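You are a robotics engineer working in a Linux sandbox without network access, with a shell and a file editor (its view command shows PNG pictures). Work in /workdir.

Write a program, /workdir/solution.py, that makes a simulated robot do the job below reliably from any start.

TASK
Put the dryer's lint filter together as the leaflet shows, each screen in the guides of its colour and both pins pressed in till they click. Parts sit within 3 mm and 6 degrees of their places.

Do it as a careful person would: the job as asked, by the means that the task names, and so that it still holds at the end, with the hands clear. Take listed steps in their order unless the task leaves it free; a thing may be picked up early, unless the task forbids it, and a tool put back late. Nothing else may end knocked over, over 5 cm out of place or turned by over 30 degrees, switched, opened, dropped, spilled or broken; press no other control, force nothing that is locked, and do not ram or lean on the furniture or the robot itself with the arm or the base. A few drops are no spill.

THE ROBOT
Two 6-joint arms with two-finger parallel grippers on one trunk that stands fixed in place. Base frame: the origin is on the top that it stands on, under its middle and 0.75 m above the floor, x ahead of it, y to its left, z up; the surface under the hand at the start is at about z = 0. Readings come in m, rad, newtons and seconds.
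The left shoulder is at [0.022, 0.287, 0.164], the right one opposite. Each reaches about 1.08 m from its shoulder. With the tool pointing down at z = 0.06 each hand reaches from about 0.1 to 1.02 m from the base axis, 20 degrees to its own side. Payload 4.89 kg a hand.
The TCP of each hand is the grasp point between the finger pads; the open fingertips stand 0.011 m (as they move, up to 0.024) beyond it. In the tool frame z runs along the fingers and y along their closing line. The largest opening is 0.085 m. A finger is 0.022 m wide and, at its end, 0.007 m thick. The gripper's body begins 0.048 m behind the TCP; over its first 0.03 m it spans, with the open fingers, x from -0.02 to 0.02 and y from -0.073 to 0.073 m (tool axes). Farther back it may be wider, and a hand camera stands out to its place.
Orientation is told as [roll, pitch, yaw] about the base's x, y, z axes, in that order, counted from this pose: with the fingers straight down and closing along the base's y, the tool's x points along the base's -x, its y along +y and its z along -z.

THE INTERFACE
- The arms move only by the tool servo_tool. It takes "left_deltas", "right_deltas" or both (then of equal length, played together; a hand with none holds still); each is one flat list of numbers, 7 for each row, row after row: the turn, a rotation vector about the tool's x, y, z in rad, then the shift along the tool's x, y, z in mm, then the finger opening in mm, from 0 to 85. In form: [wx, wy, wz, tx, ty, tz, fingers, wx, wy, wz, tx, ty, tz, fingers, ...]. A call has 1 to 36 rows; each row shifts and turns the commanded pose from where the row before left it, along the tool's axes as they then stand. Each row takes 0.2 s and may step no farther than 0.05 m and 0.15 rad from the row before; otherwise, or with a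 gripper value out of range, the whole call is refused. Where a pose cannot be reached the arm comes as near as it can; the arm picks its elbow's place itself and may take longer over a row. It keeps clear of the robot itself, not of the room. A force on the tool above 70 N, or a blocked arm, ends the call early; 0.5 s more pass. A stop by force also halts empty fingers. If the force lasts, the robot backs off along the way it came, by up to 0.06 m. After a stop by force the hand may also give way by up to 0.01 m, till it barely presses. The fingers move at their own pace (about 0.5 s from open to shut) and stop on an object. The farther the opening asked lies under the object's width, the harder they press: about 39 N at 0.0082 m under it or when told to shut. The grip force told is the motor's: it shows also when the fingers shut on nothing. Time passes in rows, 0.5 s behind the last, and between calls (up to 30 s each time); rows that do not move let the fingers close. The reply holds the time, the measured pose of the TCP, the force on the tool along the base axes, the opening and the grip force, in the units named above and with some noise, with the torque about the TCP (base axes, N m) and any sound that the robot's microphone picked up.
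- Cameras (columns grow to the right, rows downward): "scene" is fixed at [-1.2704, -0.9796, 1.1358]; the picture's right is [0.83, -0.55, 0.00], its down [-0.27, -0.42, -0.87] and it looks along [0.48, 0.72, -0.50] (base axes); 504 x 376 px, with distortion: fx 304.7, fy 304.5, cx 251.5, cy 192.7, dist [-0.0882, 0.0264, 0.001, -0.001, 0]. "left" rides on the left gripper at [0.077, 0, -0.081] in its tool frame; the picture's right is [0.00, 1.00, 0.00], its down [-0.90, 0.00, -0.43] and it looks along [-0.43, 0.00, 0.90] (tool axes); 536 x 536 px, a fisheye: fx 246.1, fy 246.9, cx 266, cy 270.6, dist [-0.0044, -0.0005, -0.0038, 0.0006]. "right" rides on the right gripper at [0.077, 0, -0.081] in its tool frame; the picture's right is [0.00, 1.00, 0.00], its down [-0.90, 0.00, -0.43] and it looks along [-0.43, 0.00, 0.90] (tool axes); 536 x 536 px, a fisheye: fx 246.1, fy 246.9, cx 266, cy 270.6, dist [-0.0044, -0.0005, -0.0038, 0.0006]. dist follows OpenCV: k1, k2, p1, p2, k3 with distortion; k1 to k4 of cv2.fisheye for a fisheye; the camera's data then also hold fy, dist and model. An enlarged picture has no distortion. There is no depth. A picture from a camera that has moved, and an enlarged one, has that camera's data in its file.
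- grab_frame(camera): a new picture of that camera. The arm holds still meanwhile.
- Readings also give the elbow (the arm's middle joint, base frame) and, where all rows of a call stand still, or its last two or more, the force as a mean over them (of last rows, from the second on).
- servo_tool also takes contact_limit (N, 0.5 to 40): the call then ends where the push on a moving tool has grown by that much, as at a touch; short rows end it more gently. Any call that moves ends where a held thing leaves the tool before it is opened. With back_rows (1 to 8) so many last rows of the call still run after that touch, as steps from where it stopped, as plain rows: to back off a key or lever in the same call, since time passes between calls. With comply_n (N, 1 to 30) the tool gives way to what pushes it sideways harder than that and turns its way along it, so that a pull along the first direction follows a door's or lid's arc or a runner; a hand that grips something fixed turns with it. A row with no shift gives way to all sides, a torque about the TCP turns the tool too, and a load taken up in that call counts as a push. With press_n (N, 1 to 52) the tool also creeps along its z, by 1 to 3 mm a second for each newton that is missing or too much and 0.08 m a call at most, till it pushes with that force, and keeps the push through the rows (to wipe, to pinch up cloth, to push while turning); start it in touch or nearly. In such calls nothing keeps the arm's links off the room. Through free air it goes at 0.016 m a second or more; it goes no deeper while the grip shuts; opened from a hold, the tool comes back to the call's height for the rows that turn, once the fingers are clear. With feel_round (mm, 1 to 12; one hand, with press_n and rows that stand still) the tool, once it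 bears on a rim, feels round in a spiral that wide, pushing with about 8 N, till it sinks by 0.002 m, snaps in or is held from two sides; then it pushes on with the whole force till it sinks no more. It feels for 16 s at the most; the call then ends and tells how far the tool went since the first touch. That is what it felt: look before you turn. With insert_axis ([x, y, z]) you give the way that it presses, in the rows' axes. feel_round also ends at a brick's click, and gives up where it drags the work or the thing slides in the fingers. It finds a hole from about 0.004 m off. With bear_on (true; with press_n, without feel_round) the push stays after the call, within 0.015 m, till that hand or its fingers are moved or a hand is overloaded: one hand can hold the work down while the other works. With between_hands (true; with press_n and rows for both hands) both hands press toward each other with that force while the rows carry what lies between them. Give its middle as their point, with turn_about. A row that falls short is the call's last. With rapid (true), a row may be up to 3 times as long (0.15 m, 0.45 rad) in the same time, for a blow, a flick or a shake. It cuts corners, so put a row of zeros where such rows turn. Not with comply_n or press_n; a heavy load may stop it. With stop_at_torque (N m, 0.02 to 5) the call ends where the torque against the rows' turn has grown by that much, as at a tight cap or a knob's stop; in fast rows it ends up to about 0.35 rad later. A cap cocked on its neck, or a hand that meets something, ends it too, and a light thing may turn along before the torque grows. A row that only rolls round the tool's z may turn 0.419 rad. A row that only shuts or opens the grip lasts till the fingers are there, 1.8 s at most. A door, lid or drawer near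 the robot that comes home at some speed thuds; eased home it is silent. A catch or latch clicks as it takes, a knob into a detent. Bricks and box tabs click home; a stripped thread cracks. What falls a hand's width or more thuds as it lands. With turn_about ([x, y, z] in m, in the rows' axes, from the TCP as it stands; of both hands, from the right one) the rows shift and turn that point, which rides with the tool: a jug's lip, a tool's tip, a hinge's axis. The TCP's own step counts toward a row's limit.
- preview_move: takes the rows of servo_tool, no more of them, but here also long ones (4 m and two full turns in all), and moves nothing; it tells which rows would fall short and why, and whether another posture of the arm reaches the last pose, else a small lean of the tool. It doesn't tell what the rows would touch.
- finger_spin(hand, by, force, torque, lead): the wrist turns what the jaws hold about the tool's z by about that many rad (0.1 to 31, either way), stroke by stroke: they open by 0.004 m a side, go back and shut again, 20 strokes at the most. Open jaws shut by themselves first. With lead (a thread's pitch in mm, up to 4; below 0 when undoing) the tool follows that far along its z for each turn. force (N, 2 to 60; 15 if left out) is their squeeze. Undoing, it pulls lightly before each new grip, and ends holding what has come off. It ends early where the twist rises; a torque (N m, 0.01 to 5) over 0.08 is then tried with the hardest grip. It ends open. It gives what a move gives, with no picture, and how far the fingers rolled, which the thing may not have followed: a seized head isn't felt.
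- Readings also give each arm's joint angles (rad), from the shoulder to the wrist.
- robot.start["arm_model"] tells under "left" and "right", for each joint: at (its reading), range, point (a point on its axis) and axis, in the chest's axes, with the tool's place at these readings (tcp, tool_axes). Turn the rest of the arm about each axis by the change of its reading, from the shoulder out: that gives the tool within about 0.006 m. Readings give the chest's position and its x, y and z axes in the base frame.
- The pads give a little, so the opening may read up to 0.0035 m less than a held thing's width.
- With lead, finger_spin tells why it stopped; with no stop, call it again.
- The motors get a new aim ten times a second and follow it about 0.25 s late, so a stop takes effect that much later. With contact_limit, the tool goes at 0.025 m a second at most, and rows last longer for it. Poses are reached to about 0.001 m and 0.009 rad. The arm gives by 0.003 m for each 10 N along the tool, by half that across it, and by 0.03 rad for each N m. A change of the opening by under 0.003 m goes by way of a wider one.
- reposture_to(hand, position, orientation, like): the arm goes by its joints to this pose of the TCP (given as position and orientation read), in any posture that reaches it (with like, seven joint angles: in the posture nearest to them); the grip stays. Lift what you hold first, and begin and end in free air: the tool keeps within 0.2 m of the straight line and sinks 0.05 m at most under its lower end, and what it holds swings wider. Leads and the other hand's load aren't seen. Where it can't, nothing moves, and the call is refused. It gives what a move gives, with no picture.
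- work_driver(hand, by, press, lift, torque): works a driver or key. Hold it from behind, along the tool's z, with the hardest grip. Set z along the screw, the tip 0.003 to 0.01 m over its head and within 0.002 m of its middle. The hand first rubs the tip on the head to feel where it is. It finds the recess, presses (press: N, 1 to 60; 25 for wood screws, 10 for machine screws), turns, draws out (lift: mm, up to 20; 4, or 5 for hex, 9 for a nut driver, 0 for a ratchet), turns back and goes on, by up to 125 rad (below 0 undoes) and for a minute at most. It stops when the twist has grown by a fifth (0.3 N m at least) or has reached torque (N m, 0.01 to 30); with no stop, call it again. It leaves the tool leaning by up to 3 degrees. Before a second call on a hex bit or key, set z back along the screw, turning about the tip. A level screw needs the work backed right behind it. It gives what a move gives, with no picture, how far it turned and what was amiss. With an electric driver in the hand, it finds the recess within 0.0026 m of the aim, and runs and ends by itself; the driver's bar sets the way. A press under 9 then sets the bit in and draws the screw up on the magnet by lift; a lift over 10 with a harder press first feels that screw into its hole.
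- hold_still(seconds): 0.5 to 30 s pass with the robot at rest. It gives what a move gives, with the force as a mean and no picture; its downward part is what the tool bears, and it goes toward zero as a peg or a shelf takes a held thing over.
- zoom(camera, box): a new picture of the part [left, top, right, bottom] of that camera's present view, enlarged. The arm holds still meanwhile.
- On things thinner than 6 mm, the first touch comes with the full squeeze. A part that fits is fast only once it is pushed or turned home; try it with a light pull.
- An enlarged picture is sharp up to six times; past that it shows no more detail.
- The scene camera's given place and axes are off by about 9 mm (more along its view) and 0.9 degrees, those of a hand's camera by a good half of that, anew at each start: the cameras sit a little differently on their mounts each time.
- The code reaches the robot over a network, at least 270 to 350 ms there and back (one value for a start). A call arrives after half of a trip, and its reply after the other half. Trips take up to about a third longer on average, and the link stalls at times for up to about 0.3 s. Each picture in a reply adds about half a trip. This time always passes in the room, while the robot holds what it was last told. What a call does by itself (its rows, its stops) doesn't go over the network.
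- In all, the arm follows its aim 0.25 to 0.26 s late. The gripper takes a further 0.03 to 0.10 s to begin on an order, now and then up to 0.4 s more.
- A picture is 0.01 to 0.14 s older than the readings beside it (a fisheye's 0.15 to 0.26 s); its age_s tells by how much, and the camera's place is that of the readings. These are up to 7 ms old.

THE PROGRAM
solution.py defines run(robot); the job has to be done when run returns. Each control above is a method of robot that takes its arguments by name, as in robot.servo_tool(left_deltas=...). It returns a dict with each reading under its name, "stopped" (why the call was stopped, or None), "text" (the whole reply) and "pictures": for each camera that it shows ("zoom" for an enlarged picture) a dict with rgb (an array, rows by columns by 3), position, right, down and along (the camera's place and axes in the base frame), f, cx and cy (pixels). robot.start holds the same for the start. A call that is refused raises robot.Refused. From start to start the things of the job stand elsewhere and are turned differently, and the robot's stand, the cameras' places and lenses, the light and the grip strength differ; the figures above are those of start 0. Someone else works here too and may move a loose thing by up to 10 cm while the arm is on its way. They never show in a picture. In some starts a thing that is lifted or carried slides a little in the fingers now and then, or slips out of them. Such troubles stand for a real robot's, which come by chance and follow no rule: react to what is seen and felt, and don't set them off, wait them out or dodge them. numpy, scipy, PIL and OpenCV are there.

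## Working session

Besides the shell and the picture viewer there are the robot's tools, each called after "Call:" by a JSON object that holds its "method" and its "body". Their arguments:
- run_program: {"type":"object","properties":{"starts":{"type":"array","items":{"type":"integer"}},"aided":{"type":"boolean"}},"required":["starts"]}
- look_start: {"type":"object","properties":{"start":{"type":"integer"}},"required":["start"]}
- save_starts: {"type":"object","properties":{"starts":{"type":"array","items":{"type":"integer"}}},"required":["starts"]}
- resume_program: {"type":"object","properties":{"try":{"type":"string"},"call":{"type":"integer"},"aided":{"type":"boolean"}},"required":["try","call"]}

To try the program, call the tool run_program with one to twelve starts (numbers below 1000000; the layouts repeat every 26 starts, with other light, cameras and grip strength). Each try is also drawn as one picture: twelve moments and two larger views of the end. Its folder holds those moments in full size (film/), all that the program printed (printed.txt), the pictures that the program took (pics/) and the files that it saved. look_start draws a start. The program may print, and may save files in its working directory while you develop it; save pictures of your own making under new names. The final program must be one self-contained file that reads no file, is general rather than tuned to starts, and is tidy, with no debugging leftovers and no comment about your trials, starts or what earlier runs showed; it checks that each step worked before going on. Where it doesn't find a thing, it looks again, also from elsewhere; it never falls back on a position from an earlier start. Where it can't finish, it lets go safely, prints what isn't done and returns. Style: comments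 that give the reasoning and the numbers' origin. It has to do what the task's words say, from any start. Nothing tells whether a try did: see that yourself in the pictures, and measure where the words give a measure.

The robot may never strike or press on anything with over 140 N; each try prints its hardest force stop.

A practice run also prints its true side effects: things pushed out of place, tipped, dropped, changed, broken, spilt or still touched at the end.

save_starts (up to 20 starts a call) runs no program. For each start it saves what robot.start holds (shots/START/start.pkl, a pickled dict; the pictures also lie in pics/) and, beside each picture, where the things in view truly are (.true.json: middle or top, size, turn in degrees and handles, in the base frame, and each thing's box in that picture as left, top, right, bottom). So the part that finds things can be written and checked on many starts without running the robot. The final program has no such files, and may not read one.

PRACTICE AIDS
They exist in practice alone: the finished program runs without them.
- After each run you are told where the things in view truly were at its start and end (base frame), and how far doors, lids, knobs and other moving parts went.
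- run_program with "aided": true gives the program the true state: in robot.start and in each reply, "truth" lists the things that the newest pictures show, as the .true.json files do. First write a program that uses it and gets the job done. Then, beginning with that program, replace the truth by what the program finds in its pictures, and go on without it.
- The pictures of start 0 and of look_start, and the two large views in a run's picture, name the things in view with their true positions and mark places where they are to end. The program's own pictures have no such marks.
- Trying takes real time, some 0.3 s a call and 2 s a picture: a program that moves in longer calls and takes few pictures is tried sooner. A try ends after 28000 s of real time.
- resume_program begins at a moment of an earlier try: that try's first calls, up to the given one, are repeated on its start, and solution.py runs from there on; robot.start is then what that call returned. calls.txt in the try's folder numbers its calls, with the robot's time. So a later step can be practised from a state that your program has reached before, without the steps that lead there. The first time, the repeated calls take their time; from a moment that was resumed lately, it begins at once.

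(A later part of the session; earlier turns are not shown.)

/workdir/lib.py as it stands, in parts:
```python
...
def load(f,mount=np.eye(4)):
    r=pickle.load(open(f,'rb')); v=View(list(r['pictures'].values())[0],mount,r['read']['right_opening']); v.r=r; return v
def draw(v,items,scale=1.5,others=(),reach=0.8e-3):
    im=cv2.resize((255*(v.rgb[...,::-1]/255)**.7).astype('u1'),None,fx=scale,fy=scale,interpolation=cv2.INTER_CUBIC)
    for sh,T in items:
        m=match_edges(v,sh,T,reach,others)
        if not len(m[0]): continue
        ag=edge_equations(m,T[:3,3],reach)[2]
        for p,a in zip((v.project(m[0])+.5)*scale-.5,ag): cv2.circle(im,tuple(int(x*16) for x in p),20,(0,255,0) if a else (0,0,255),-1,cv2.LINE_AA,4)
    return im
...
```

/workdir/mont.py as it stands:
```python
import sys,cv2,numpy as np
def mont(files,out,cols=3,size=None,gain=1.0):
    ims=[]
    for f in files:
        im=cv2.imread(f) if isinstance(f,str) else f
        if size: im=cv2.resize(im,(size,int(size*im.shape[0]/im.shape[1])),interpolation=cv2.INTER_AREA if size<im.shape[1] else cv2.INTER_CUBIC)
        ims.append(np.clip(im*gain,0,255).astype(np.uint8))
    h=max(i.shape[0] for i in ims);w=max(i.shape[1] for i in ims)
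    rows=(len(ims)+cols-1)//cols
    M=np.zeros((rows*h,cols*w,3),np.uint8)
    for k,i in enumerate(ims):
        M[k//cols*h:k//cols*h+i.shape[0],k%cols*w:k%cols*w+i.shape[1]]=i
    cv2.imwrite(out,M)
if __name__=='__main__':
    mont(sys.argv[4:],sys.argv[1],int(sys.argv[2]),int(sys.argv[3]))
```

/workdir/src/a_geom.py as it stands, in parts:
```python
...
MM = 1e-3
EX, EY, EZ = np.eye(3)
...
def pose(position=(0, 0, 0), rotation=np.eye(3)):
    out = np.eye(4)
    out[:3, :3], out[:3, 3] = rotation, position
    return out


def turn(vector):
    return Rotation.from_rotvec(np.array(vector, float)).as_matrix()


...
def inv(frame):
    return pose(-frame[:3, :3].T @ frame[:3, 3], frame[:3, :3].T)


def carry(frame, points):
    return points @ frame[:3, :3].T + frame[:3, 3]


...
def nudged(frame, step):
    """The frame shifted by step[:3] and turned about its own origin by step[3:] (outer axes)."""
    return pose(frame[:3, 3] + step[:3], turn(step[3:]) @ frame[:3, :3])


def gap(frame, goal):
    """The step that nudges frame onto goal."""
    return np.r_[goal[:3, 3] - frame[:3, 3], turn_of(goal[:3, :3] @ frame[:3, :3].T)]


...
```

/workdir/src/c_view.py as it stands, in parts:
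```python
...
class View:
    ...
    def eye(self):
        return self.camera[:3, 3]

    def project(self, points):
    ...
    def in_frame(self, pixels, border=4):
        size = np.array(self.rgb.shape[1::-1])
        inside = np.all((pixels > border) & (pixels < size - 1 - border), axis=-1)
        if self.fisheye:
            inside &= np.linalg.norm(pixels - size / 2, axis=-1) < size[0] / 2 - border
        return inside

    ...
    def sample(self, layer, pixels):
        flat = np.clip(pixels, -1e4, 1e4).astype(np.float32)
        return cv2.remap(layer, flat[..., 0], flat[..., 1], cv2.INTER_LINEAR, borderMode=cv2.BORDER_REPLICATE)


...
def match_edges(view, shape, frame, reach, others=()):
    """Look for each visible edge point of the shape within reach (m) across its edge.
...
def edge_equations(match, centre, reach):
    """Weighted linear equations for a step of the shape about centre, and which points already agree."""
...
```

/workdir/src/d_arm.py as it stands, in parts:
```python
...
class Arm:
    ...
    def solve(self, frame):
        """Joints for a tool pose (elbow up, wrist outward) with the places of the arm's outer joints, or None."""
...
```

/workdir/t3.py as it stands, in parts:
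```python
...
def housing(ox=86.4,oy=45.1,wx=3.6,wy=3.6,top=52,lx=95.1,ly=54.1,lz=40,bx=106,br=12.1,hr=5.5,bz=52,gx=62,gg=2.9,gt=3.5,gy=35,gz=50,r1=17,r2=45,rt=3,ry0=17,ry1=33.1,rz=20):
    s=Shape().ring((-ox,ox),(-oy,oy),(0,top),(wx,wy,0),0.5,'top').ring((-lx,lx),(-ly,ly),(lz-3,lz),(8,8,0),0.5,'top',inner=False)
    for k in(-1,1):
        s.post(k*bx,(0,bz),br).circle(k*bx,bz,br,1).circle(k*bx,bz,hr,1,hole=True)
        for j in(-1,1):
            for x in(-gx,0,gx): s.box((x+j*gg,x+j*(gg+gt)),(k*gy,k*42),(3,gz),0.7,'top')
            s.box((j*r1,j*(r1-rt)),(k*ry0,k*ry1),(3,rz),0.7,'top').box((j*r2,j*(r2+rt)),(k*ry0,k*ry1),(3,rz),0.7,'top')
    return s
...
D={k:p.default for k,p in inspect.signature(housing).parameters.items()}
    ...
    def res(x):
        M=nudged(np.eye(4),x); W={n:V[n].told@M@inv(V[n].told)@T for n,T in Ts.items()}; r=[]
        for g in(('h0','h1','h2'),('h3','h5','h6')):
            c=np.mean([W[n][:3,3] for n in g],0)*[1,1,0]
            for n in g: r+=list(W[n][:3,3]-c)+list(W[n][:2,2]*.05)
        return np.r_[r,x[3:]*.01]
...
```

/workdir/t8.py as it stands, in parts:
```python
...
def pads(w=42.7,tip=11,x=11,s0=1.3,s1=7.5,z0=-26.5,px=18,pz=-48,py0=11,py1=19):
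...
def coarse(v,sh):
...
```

View /workdir/v/a.png

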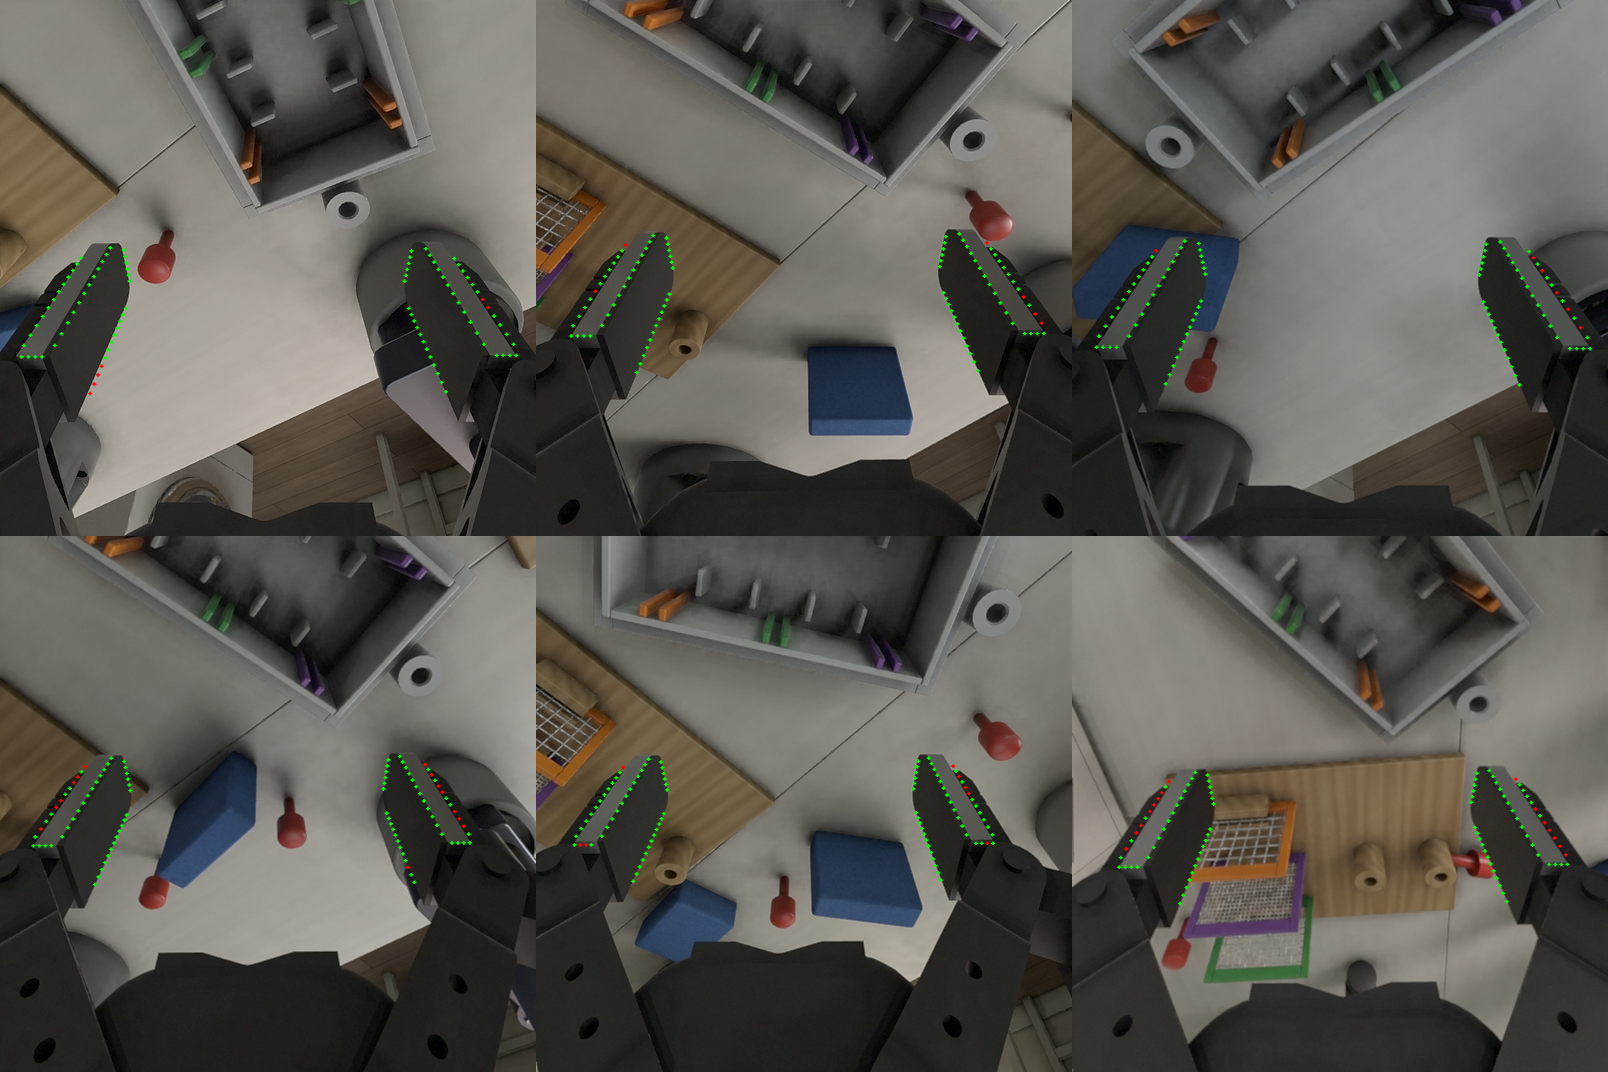

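```bash
cd /workdir && cat >> lib.py <<'E'
import inspect,time
from scipy.spatial import cKDTree
def defaults(f): return {k:p.default for k,p in inspect.signature(f).parameters.items() if k!='colour'}
def multi(groups,models,mounts,free,reaches,tilt=False,verbose=True,fitmount=True):
    """groups: dicts start,model,views,pose(None: tool). models: name->(build,dims). free: list of (model,dim)"""
    S=list(mounts)
    for reach in np.array(reaches)*MM:
        sh={m:b(**d) for m,(b,d) in models.items()}
        alt=[models[m][0](**{**models[m][1],k:models[m][1][k]+1e-4}) for m,k in free]
        o1=6*len(S);o2=o1+6*len(groups);n=o2+len(free);N=np.zeros((n,n));B=np.zeros(n);res=[]
        for gi,g in enumerate(groups):
            s=sh[g['model']];tree=cKDTree(s.edges[:,:3]);si=S.index(g['start']);g['ag']=[]
            for v in g['views']:
                v.mount=mounts[g['start']];T=v.tool if g['pose'] is None else g['pose']
                r=reach if g['pose'] is not None else min(reach,1e-3)
                m=match_edges(v,s,T,r)
                if not len(m[0]): continue
                rows,side,ag=edge_equations(m,T[:3,3],r);J=np.zeros((len(side),n))
                if g['pose'] is not None: J[:,o1+6*gi:o1+6*gi+6]=rows
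                rc=edge_equations(m,v.eye,r)[0];Rt=v.told[:3,:3]
                J[:,6*si:6*si+3]=-rc[:,:3]@Rt;J[:,6*si+3:6*si+6]=-rc[:,3:]@Rt
                idx=tree.query(carry(inv(T),m[0]))[1]
                for k,a in enumerate(alt):
                    if free[k][0]!=g['model'] or len(a.edges)!=len(s.edges): continue
                    J[:,o2+k]=np.sum(rows[:,:3]*((a.edges[idx,:3]-s.edges[idx,:3])/1e-4@T[:3,:3].T),1)
                N+=J.T@J;B+=J.T@side;g['ag'].append(round(ag.mean(),2));res.append(side)
        P=np.ones(n);P[o2:]=4
        if not fitmount: P[:o1]=1e18
        for gi,g in enumerate(groups):
            if not g.get('free'): P[o1+6*gi+2:o1+6*gi+5]=1e18
        x=np.linalg.solve(N+np.diag(P),B)
        for si,s in enumerate(S): mounts[s]=nudged(mounts[s],x[6*si:6*si+6])
        for gi,g in enumerate(groups):
            if g['pose'] is not None: g['pose']=nudged(g['pose'],x[o1+6*gi:o1+6*gi+6])
        for k,(m,d) in enumerate(free): models[m][1][d]+=x[o2+k]
    for g in groups:
        for v in g['views']: v.mount=mounts[g['start']]
    if verbose:
        print('rms',np.sqrt(np.mean(np.concatenate(res)**2)))
        for g in groups: print(g['start'],g['model'],np.array(g['ag']),gap(np.eye(4),mounts[g['start']] if g['pose'] is None else g['pose']))
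        for m in models: print(m,', '.join(f'{k}={models[m][1][k]:.2f}' for mm,k in free if mm==m))
E
cat > t9.py <<'E'
from lib import *
from t3 import housing,D
from t8 import pads,coarse
D.update(bz=46.5,lz=40,lx=94.1,ox=86.1,gx=61,rz=22)
models={'pads':(pads,{**defaults(pads),'s1':7.0}),'housing':(housing,D)}
G=[];M={};H=housing(**D)
for s in (3,12,15,19,21,24):
    F=[load(f'runs/006_start{s}/{n}.pkl') for n in('fingers','fingers2')]
    for v in F: v.fingers=None
    M[s]=pose(coarse(F[0],pads())[0]); G.append(dict(start=s,model='pads',views=F,pose=None))
    gs={}
    for f in sorted(glob.glob(f'runs/006_start{s}/h?.pkl'))+[f'runs/006_start{s}/tile1.pkl',f'runs/006_start{s}/fingers2.pkl']:
        v=load(f,M[s]); t=[t for t in v.r['truth'] if t['name']=='filter housing']
        if not t: continue
        t=t[0]; gs.setdefault((*t['centre'][:2],t['yaw']),[]).append(v)
    for k,vs in gs.items():
        print(s,k,len(vs)); G.append(dict(start=s,model='housing',views=vs,pose=pose([k[0],k[1],0],turn(EZ*np.radians(k[2])))))
multi(G,models,M,[],(2,2,1.5,1.5,1))
free=[('pads',k) for k in('w','tip','x','s0','s1','z0')]+[('housing',k) for k in D if k!='top']
multi(G,models,M,free,(1.5,1.5,1.5,1,1,1,.8,.8,.6,.6))
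pickle.dump((M,{k:v[1] for k,v in models.items()},[g['pose'] for g in G]),open('m006.pkl','wb'))
H=housing(**D)
hs=[g for g in G if g['pose'] is not None and len(g['views'])>2]
mont([draw(g['views'][k],[(H,g['pose'])]) for g,k in zip(hs[:4],(1,2,2,1))],'v/a.png',2)
E
python3 t9.py
```

```text
3 (0.225, -0.029, -14.0) 6
12 (0.31, -0.029, -172.0) 6
15 (0.271, 0.005, -97.0) 6
19 (0.242, -0.019, -166.0) 6
21 (0.32, 0.026, -149.0) 6
24 (0.278, -0.376, -49.0) 5
rms 1.0088857526129538
3 pads [0.99 0.98] [ 0.0001 -0.0039  0.0053  0.0022  0.0009 -0.0013]
3 housing [0.55 0.7  0.72 0.73 0.67 0.73] [ 0.225  -0.029  -0.      0.     -0.     -0.2422]
12 pads [0.96 0.98] [-0.0014 -0.0011  0.0004  0.0038  0.0062  0.0013]
12 housing [0.77 0.81 0.64 0.67 0.76 0.68] [ 0.3101 -0.0291 -0.     -0.     -0.     -2.9981]
15 pads [1. 1.] [-0.001  -0.0025  0.004   0.0027  0.0027 -0.0007]
15 housing [0.65 0.63 0.68 0.6  0.71 0.6 ] [ 0.2708  0.0053 -0.     -0.     -0.     -1.6879]
19 pads [0.89 0.9 ] [ 0.0025  0.0011 -0.0057  0.      0.0068 -0.0017]
19 housing [0.7  0.67 0.7  0.71 0.74 0.73] [ 0.2425 -0.019  -0.     -0.     -0.     -2.8903]
21 pads [0.86 0.87] [ 0.0043  0.0006 -0.0099  0.0013  0.0034  0.0006]
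21 housing [0.71 0.72 0.63 0.63 0.73 0.73] [ 0.3202  0.0257 -0.     -0.     -0.     -2.6014]
24 pads [0.82 0.89] [-0.0005 -0.0021 -0.0044  0.0023 -0.0015  0.0057]
24 housing [0.65 0.68 0.63 0.63 0.68] [ 0.2779 -0.3761 -0.      0.     -0.     -0.8584]
pads 
housing 
rms 0.6925996006446079
3 pads [1. 1.] [ 0.0014 -0.0039  0.0054  0.0046 -0.0054  0.0041]
3 housing [0.95 0.93 0.86 0.96 0.95 0.95] [ 0.2251 -0.0288 -0.      0.     -0.     -0.2494]
12 pads [1.   0.99] [-0.0004 -0.0018  0.0012  0.001   0.0025  0.0101]
12 housing [0.92 0.96 0.79 0.93 0.96 0.92] [ 0.31   -0.0295 -0.      0.     -0.     -3.0056]
15 pads [1. 1.] [-0.0002 -0.0028  0.0041  0.0032 -0.0013  0.0019]
15 housing [0.92 0.94 0.91 0.93 0.92 0.93] [ 0.2708  0.0048 -0.      0.     -0.     -1.6899]
19 pads [1. 1.] [ 0.0037  0.0006 -0.0047 -0.0004  0.002   0.0073]
19 housing [0.92 0.9  0.83 0.91 0.93 0.87] [ 0.2423 -0.019   0.      0.      0.     -2.8978]
21 pads [0.99 1.  ] [ 0.0047 -0.0001 -0.0087  0.0003  0.0021  0.005 ]
21 housing [0.91 0.95 0.87 0.92 0.9  0.94] [ 0.32    0.0257 -0.     -0.     -0.     -2.6047]
24 pads [0.98 1.  ] [ 0.0001 -0.0031 -0.0029 -0.0015 -0.0031  0.0112]
24 housing [0.82 0.88 0.88 0.84 0.91] [ 0.2778 -0.376  -0.      0.      0.     -0.8628]
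pads w=43.23, tip=12.01, x=11.55, s0=0.79, s1=6.05, z0=-26.69
housing ox=84.16, oy=44.03, wx=0.25, wy=4.13, lx=94.01, ly=54.37, lz=39.00, bx=105.88, br=12.02, hr=4.66, bz=46.24, gx=60.04, gg=2.63, gt=3.93, gy=33.81, gz=52.16, r1=17.55, r2=43.91, rt=3.44, ry0=16.18, ry1=31.11, rz=24.96
```

View /workdir/v/a.png

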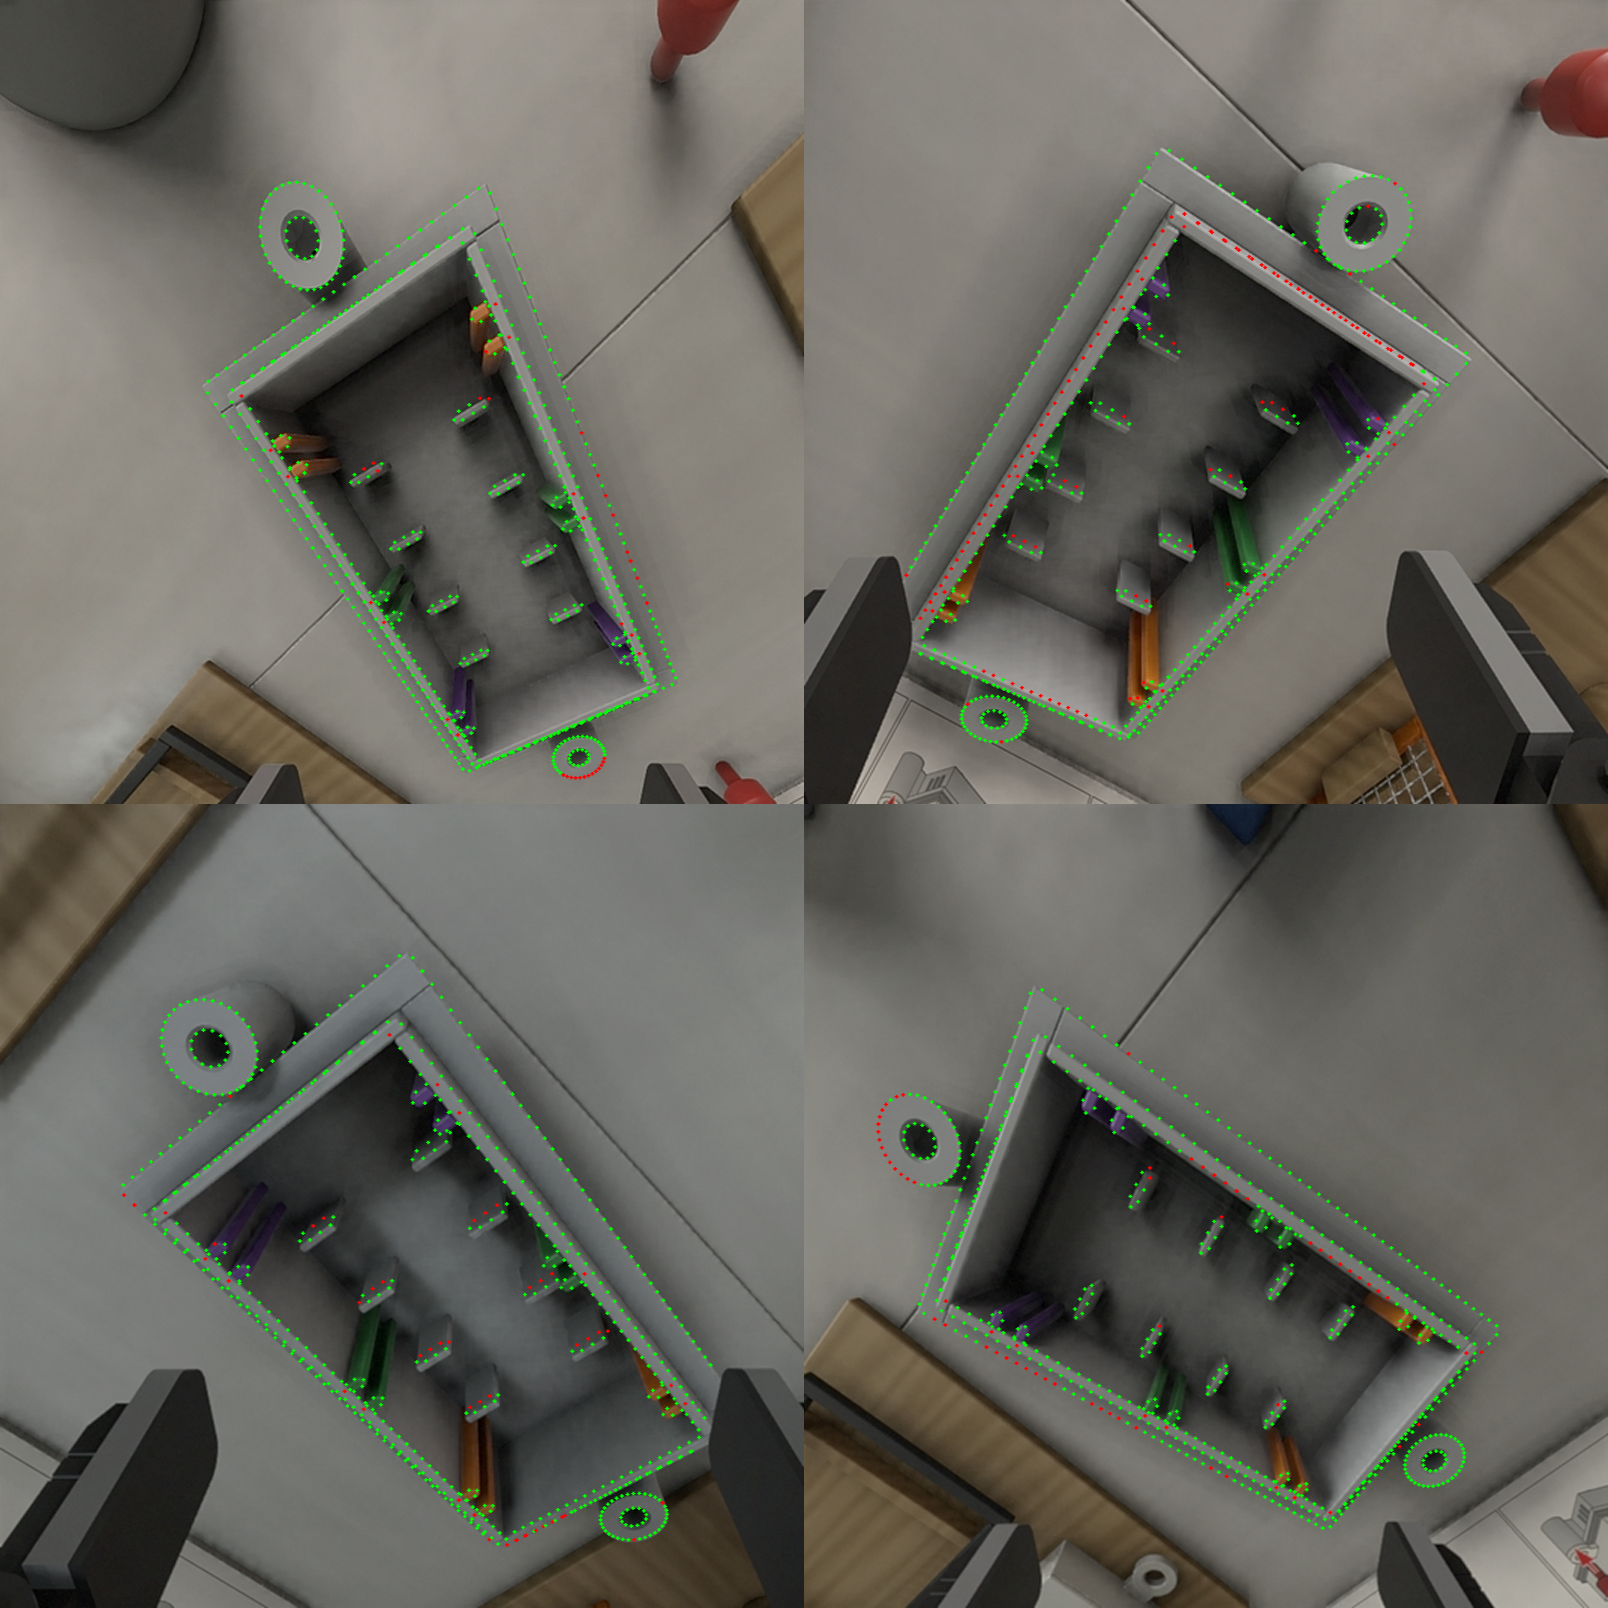

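```bash
cd /workdir && sed -i 's/D.update(bz=46.5,lz=40,lx=94.1,ox=86.1,gx=61,rz=22)/D.update(bz=46,lz=40,lx=94.1,ox=84.1,oy=44.1,wx=4,wy=4,gx=60,rz=24,hr=4.6,gg=3,gt=3,gy=34,gz=51,r1=17,r2=44,ry1=31.1,ry0=16)/; s/if k!=.top.\]/]/' t9.py && python3 t9.py | tail -15
```

```text
rms 0.683378204310499
3 pads [1. 1.] [ 0.0013 -0.0041  0.006   0.0048 -0.0053  0.004 ]
3 housing [0.91 0.95 0.82 0.97 0.96 0.96] [ 0.2251 -0.0288 -0.      0.     -0.     -0.2491]
12 pads [1. 1.] [-0.0004 -0.0019  0.0017  0.0015  0.0023  0.0102]
12 housing [0.9  0.96 0.83 0.92 0.94 0.92] [ 0.3099 -0.0295 -0.      0.      0.     -3.0057]
15 pads [1. 1.] [-0.0002 -0.003   0.0046  0.0034 -0.0012  0.0017]
15 housing [0.9  0.96 0.92 0.92 0.93 0.94] [ 0.2708  0.0048 -0.      0.      0.     -1.6898]
19 pads [1. 1.] [ 0.0037  0.0004 -0.0042 -0.0003  0.0018  0.0073]
19 housing [0.85 0.88 0.88 0.9  0.9  0.88] [ 0.2423 -0.019   0.      0.      0.     -2.8977]
21 pads [0.98 1.  ] [ 0.0047 -0.0003 -0.0082  0.0002  0.0022  0.0053]
21 housing [0.92 0.95 0.89 0.93 0.89 0.93] [ 0.3199  0.0256  0.     -0.      0.     -2.6049]
24 pads [0.98 1.  ] [ 0.0001 -0.0033 -0.0024 -0.0015 -0.0027  0.0113]
24 housing [0.81 0.88 0.88 0.84 0.89] [ 0.2778 -0.376  -0.      0.      0.     -0.8627]
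pads w=43.17, tip=12.45, x=11.47, s0=0.87, s1=6.13, z0=-26.09
housing ox=84.13, oy=44.02, wx=4.17, wy=4.13, top=51.50, lx=93.72, ly=54.12, lz=39.36, bx=105.85, br=12.02, hr=4.65, bz=45.72, gx=60.01, gg=2.62, gt=3.94, gy=34.00, gz=51.63, r1=17.45, r2=43.75, rt=3.30, ry0=16.04, ry1=30.51, rz=25.31
```

View /workdir/v/a.png

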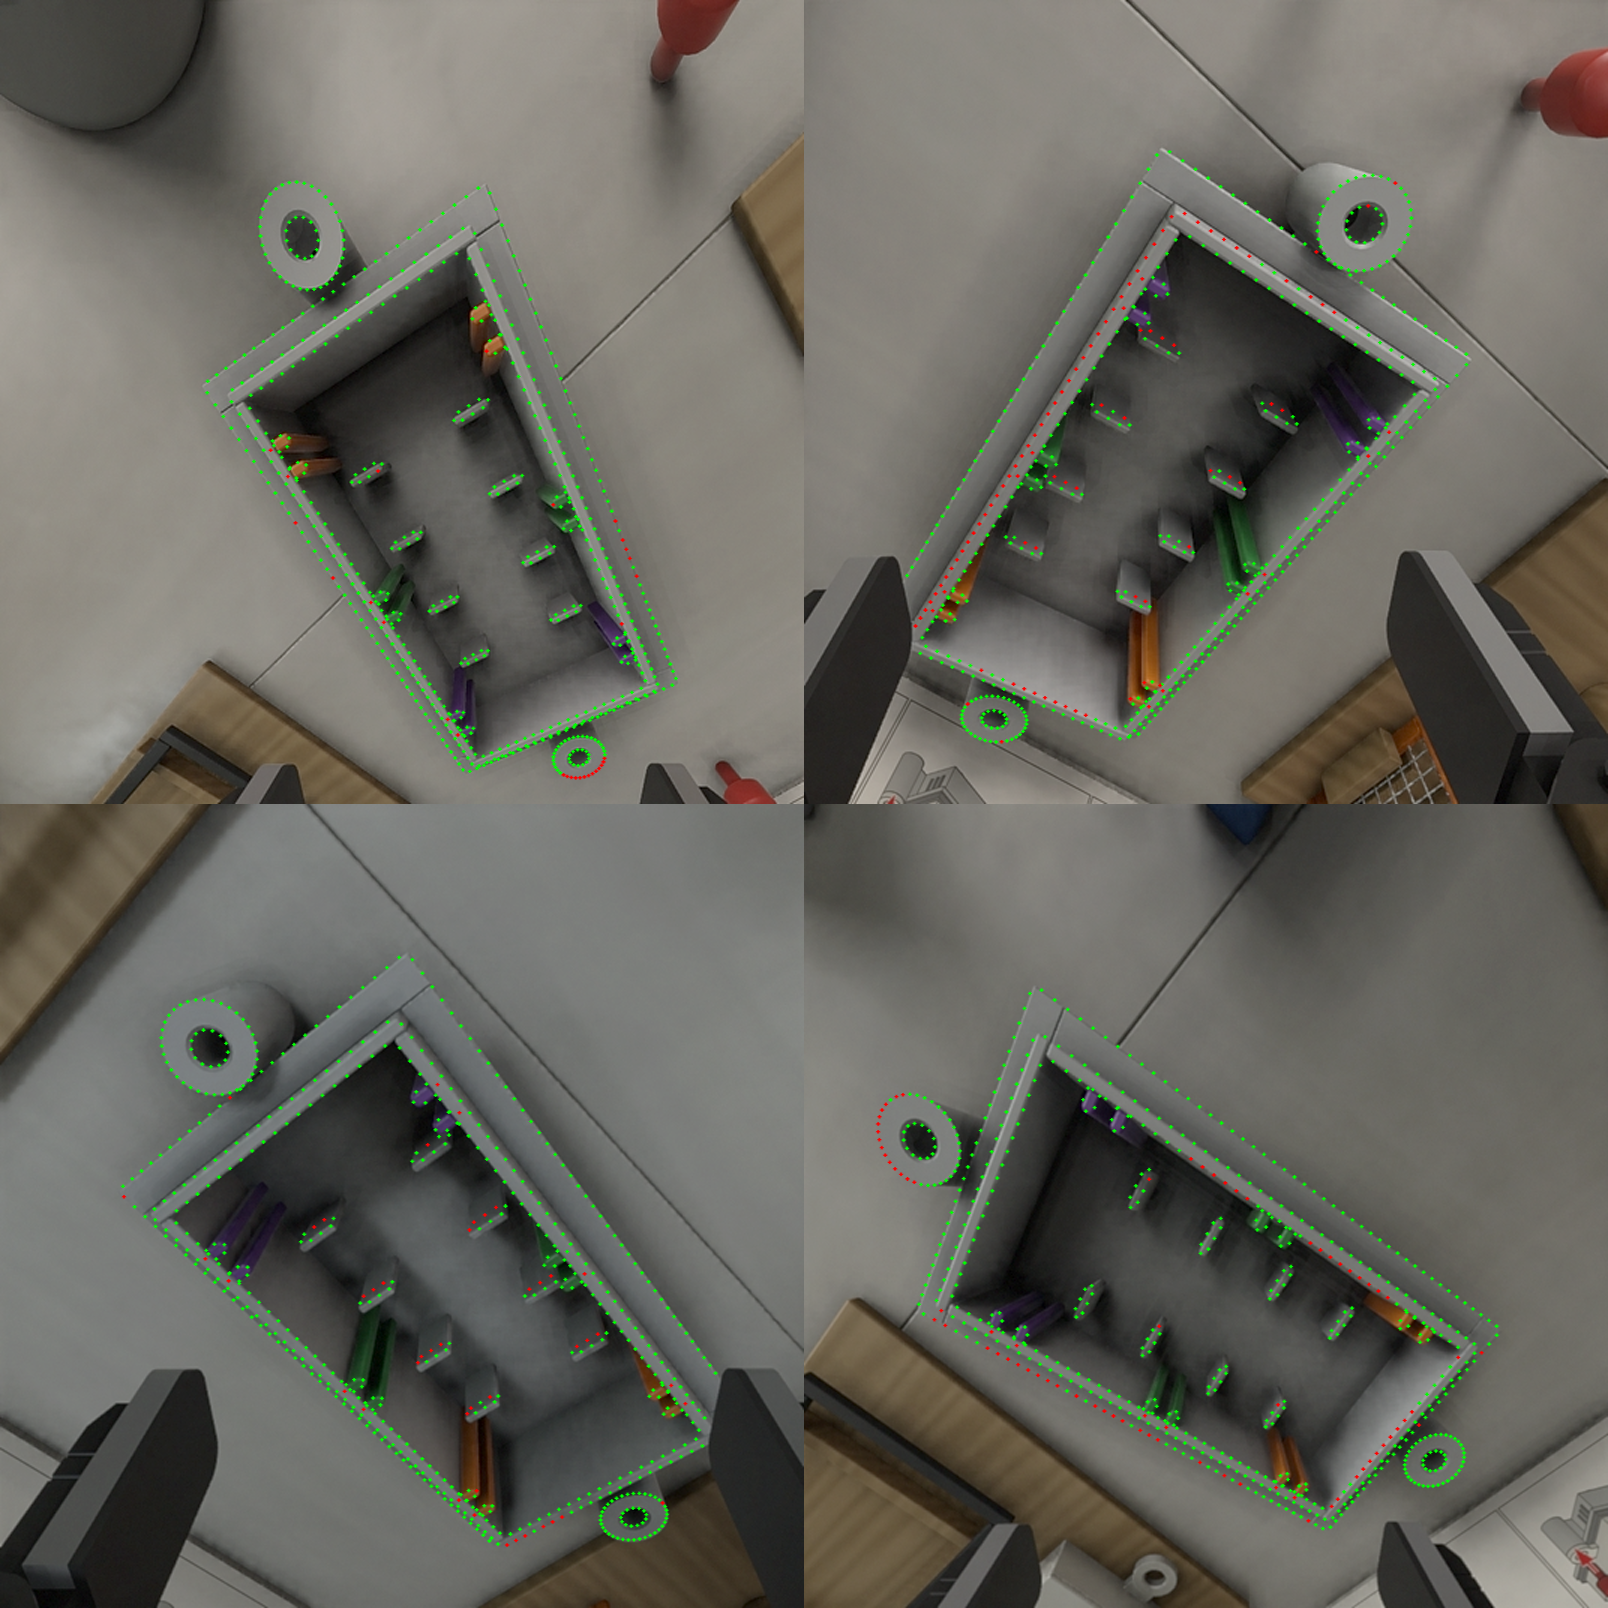

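```bash
cd /workdir && cat > t10.py <<'E'
from lib import *
from t3 import housing,D
from t8 import pads,coarse
D.update(bz=46,lz=40,lx=94.001,ly=54.001,ox=84.001,oy=44.001,wx=4,wy=4,gx=60,rz=24,hr=4.6,br=12.001,gg=2.7,gt=4,gy=34,gz=52,r1=17,r2=44,ry1=31.1,ry0=16)
models={'pads':(pads,dict(defaults(pads),w=43.2,tip=12,x=11.5,s0=.8,s1=6.05,z0=-26.7)),'housing':(housing,D)}
M,_,P=pickle.load(open('m006.pkl','rb'));G=[]
for i,s in enumerate((3,12,15,19,21,24)):
    F=[load(f'runs/006_start{s}/{n}.pkl') for n in('fingers','fingers2')]
    for v in F: v.fingers=None
    G.append(dict(start=s,model='pads',views=F,pose=None))
    G.append(dict(start=s,model='housing',views=[load(f'runs/006_start{s}/{n}.pkl') for n in 'h0 h1 h2 h3 tile1 fingers2'.split()],pose=P[2*i+1]))
Pz=lambda x,y,z,a:pose([x,y,z],turn(EZ*np.radians(a)))
for s,d,sets in((6,'runs/004_start6',[('h[012]*',Pz(.29,.018,0,-90)),('h[3456]*',Pz(.351,.008,0,-92))]),(18,'runs/005_start18',[('h?',Pz(.29,.018,0,-90))])):
    v=load(d+'/g85z.pkl');v.fingers=None;M[s]=pose(coarse(v,pads())[0]);G.append(dict(start=s,model='pads',views=[v],pose=None))
    for p,T in sets: G.append(dict(start=s,model='housing',views=[load(f) for f in sorted(glob.glob(f'{d}/{p}.pkl'))],pose=T))
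multi(G,models,M,[],(3,2,2,1.5,1.5,1),verbose=False)
free=[('pads',k) for k in('w','tip','x','s0','s1','z0')]+[('housing',k) for k in 'hr gx gg gt gy gz r1 r2 rt ry0 ry1 rz'.split()]
multi(G,models,M,free,(1.5,1,1,.8,.8,.6,.6))
pickle.dump((M,{k:v[1] for k,v in models.items()},[g['pose'] for g in G]),open('mall.pkl','wb'))
ims=[]
for g in G[-4:-2]+G[-1:]:
  for v in g['views']:
    e=carry(inv(g['pose']),v.eye)
    X,Y=np.meshgrid(np.arange(-70,70,.1),np.arange(10,46,.1)); grid=np.dstack([X,Y,0*X+D['rz']])*MM
    px=v.project(carry(g['pose'],grid))
    if v.in_frame(px).mean()<.9 or len(ims)>3: continue
    print(e); im=(255*(v.sample(v.rgb,px)[...,::-1]/255)**.6).astype('u1').copy()
    for x in range(-70,70,5): cv2.line(im,(700+10*x,0),(700+10*x,140 if x%10==0 else 100),(0,255,255) if x%10==0 else (0,0,255),1)
    ims.append(im)
mont(ims,'v/a.png',1)
E
python3 t10.py
```

```text
Traceback (most recent call last):
  File "/workdir/t10.py", line 11, in <module>
    G.append(dict(start=s,model='housing',views=[load(f'runs/006_start{s}/{n}.pkl') for n in 'h0 h1 h2 h3 tile1 fingers2'.split()],pose=P[2*i+1]))
                                                 ~~~~^^^^^^^^^^^^^^^^^^^^^^^^^^^^^^
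  File "/workdir/lib.py", line 6, in load
    r=pickle.load(open(f,'rb')); v=View(list(r['pictures'].values())[0],mount,r['read']['right_opening']); v.r=r; return v
                  ~~~~^^^^^^^^
FileNotFoundError: [Errno 2] No such file or directory: 'runs/006_start24/h2.pkl'
```

View /workdir/v/a.png

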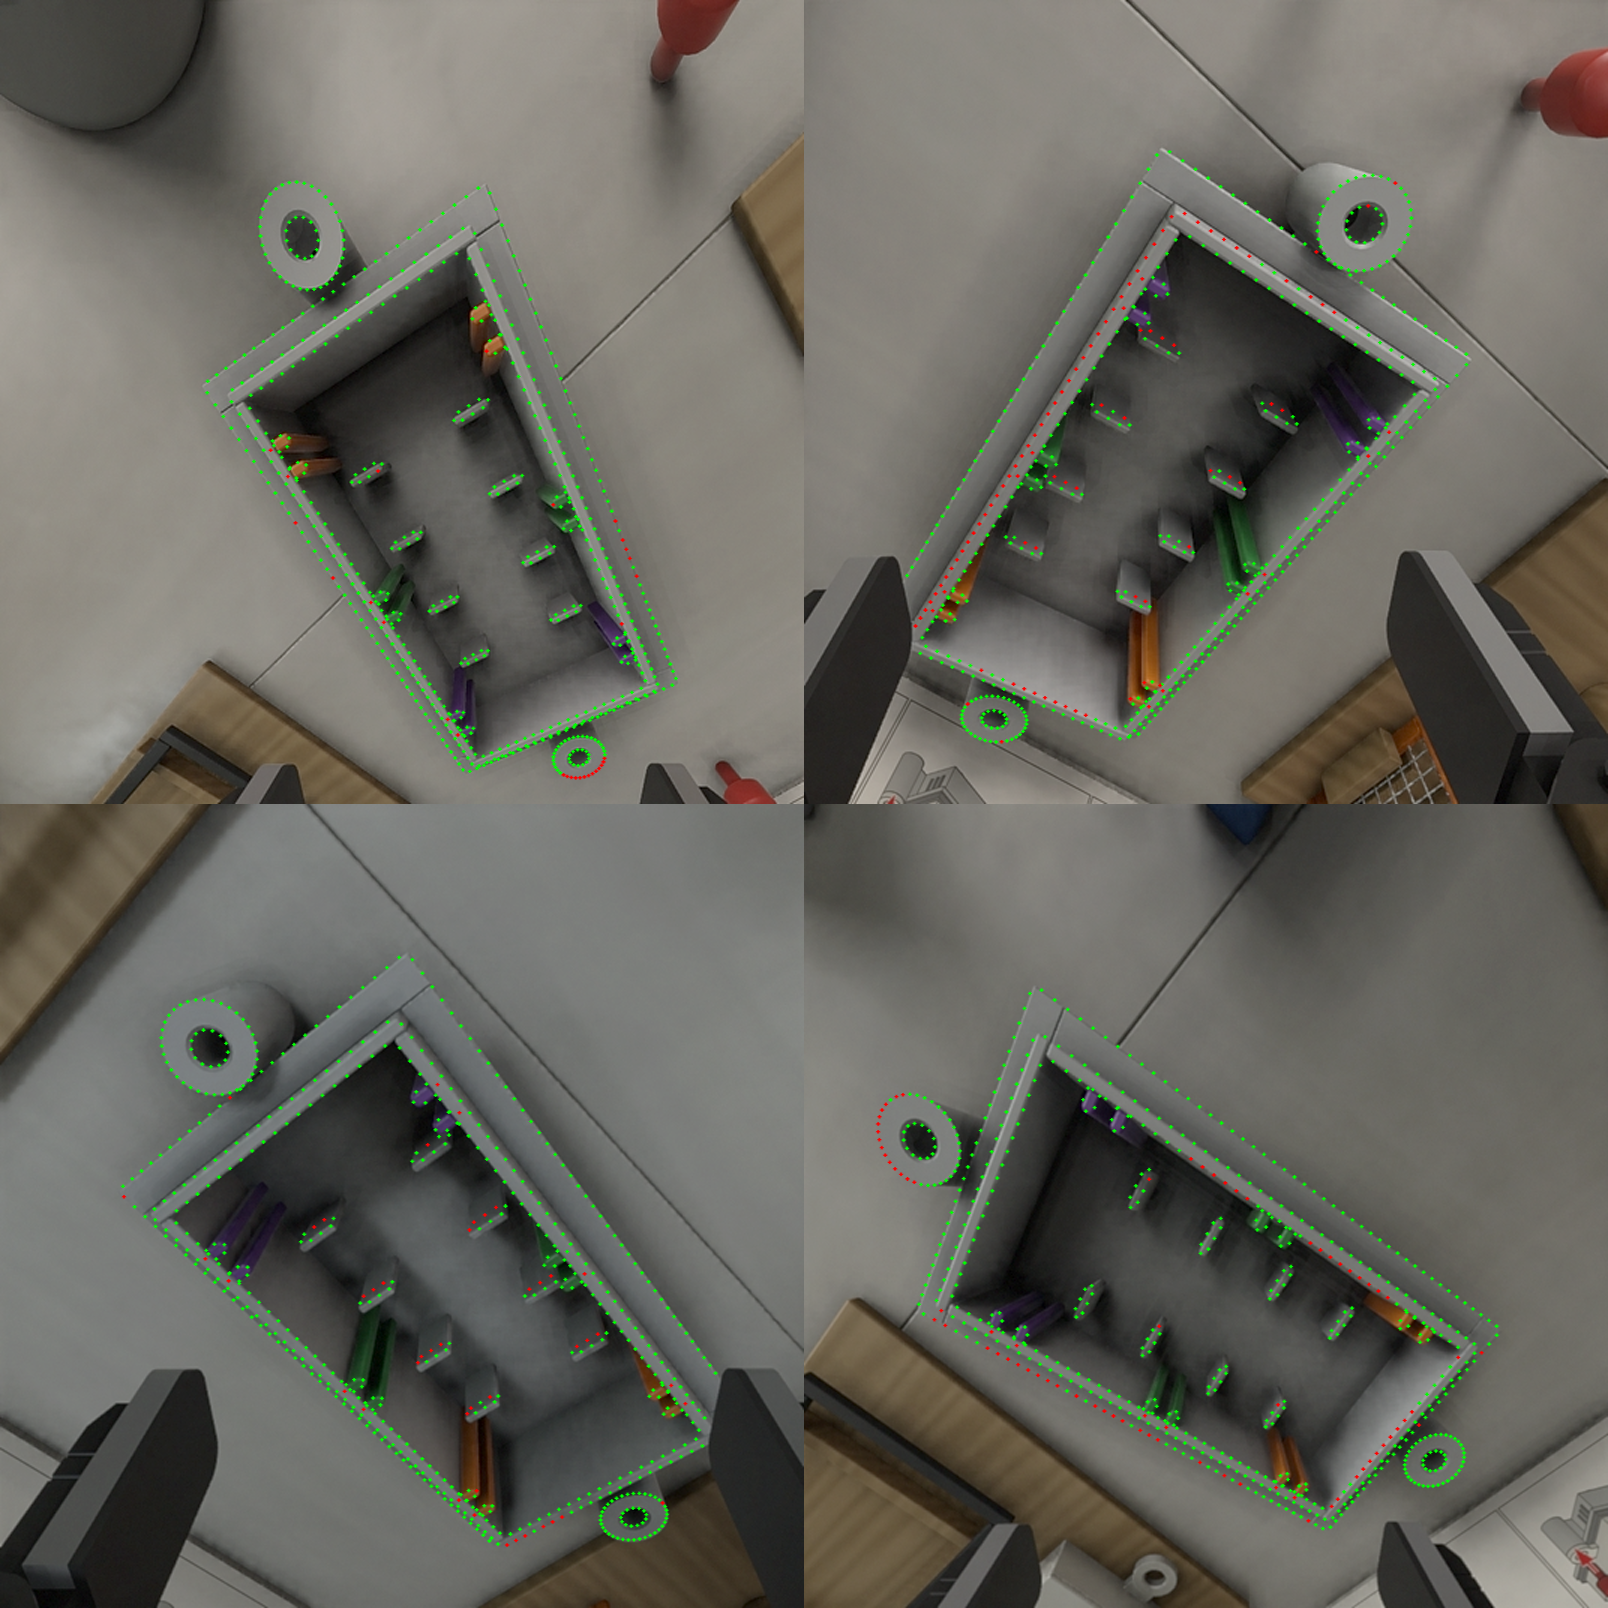

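```bash
cd /workdir && sed -i "s/for n in 'h0 h1 h2 h3 tile1 fingers2'.split()\]/for n in 'h0 h1 h2 h3 tile1 fingers2'.split() if (s,n)!=(24,'h2')]/" t10.py && python3 t10.py
```

```text
rms 0.7177872252177839
3 pads [1. 1.] [ 0.0013 -0.0039  0.0055  0.0048 -0.0051  0.0039]
3 housing [0.92 0.95 0.86 0.97 0.95 0.97] [ 0.2251 -0.0288 -0.      0.     -0.     -0.2489]
12 pads [1. 1.] [-0.0004 -0.0017  0.0012  0.0018  0.0027  0.01  ]
12 housing [0.9  0.96 0.81 0.93 0.94 0.92] [ 0.3099 -0.0295  0.      0.      0.     -3.0054]
15 pads [1. 1.] [-0.0003 -0.0028  0.0041  0.0033 -0.001   0.0016]
15 housing [0.9  0.94 0.91 0.93 0.92 0.93] [ 0.2708  0.0048 -0.      0.      0.     -1.6896]
19 pads [1.   0.98] [ 0.0037  0.0006 -0.0047 -0.0002  0.0022  0.0071]
19 housing [0.84 0.87 0.85 0.89 0.9  0.87] [ 0.2423 -0.019   0.      0.      0.     -2.8974]
21 pads [1. 1.] [ 0.0046 -0.0001 -0.0087  0.0003  0.0024  0.0051]
21 housing [0.92 0.95 0.88 0.92 0.89 0.93] [ 0.32    0.0256  0.     -0.      0.     -2.6047]
24 pads [0.98 1.  ] [ 0.0001 -0.0031 -0.0029 -0.0016 -0.003   0.0113]
24 housing [0.83 0.88 0.87 0.84 0.9 ] [ 0.2778 -0.376  -0.      0.      0.     -0.8628]
6 pads [1.] [ 0.0016  0.0072  0.0088 -0.0006  0.0062 -0.0043]
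6 housing [0.94 0.91 0.97 0.96 0.9  0.92] [ 0.2902  0.0182 -0.      0.      0.     -1.5723]
6 housing [0.87 0.89 0.97 0.96 0.93 0.9  0.93 0.88 0.94 0.93] [ 0.3512  0.0082  0.     -0.     -0.     -1.6013]
18 pads [0.99] [ 0.0054 -0.0012  0.0027 -0.008  -0.0073  0.0139]
18 housing [0.93 0.8  0.9  0.88 0.83 0.84] [ 0.2898  0.0182  0.      0.      0.     -1.5763]
pads w=42.80, tip=11.09, x=10.69, s0=1.72, s1=7.05, z0=-26.03
housing hr=4.67, gx=60.05, gg=2.65, gt=3.89, gy=34.00, gz=52.06, r1=17.44, r2=43.93, rt=3.19, ry0=16.00, ry1=30.50, rz=25.63
[-0.0172  0.0016  0.2165]
[-0.0019 -0.0075  0.2165]
[ 0.0178 -0.0014  0.2175]
[ 0.0255 -0.0293  0.1961]
```

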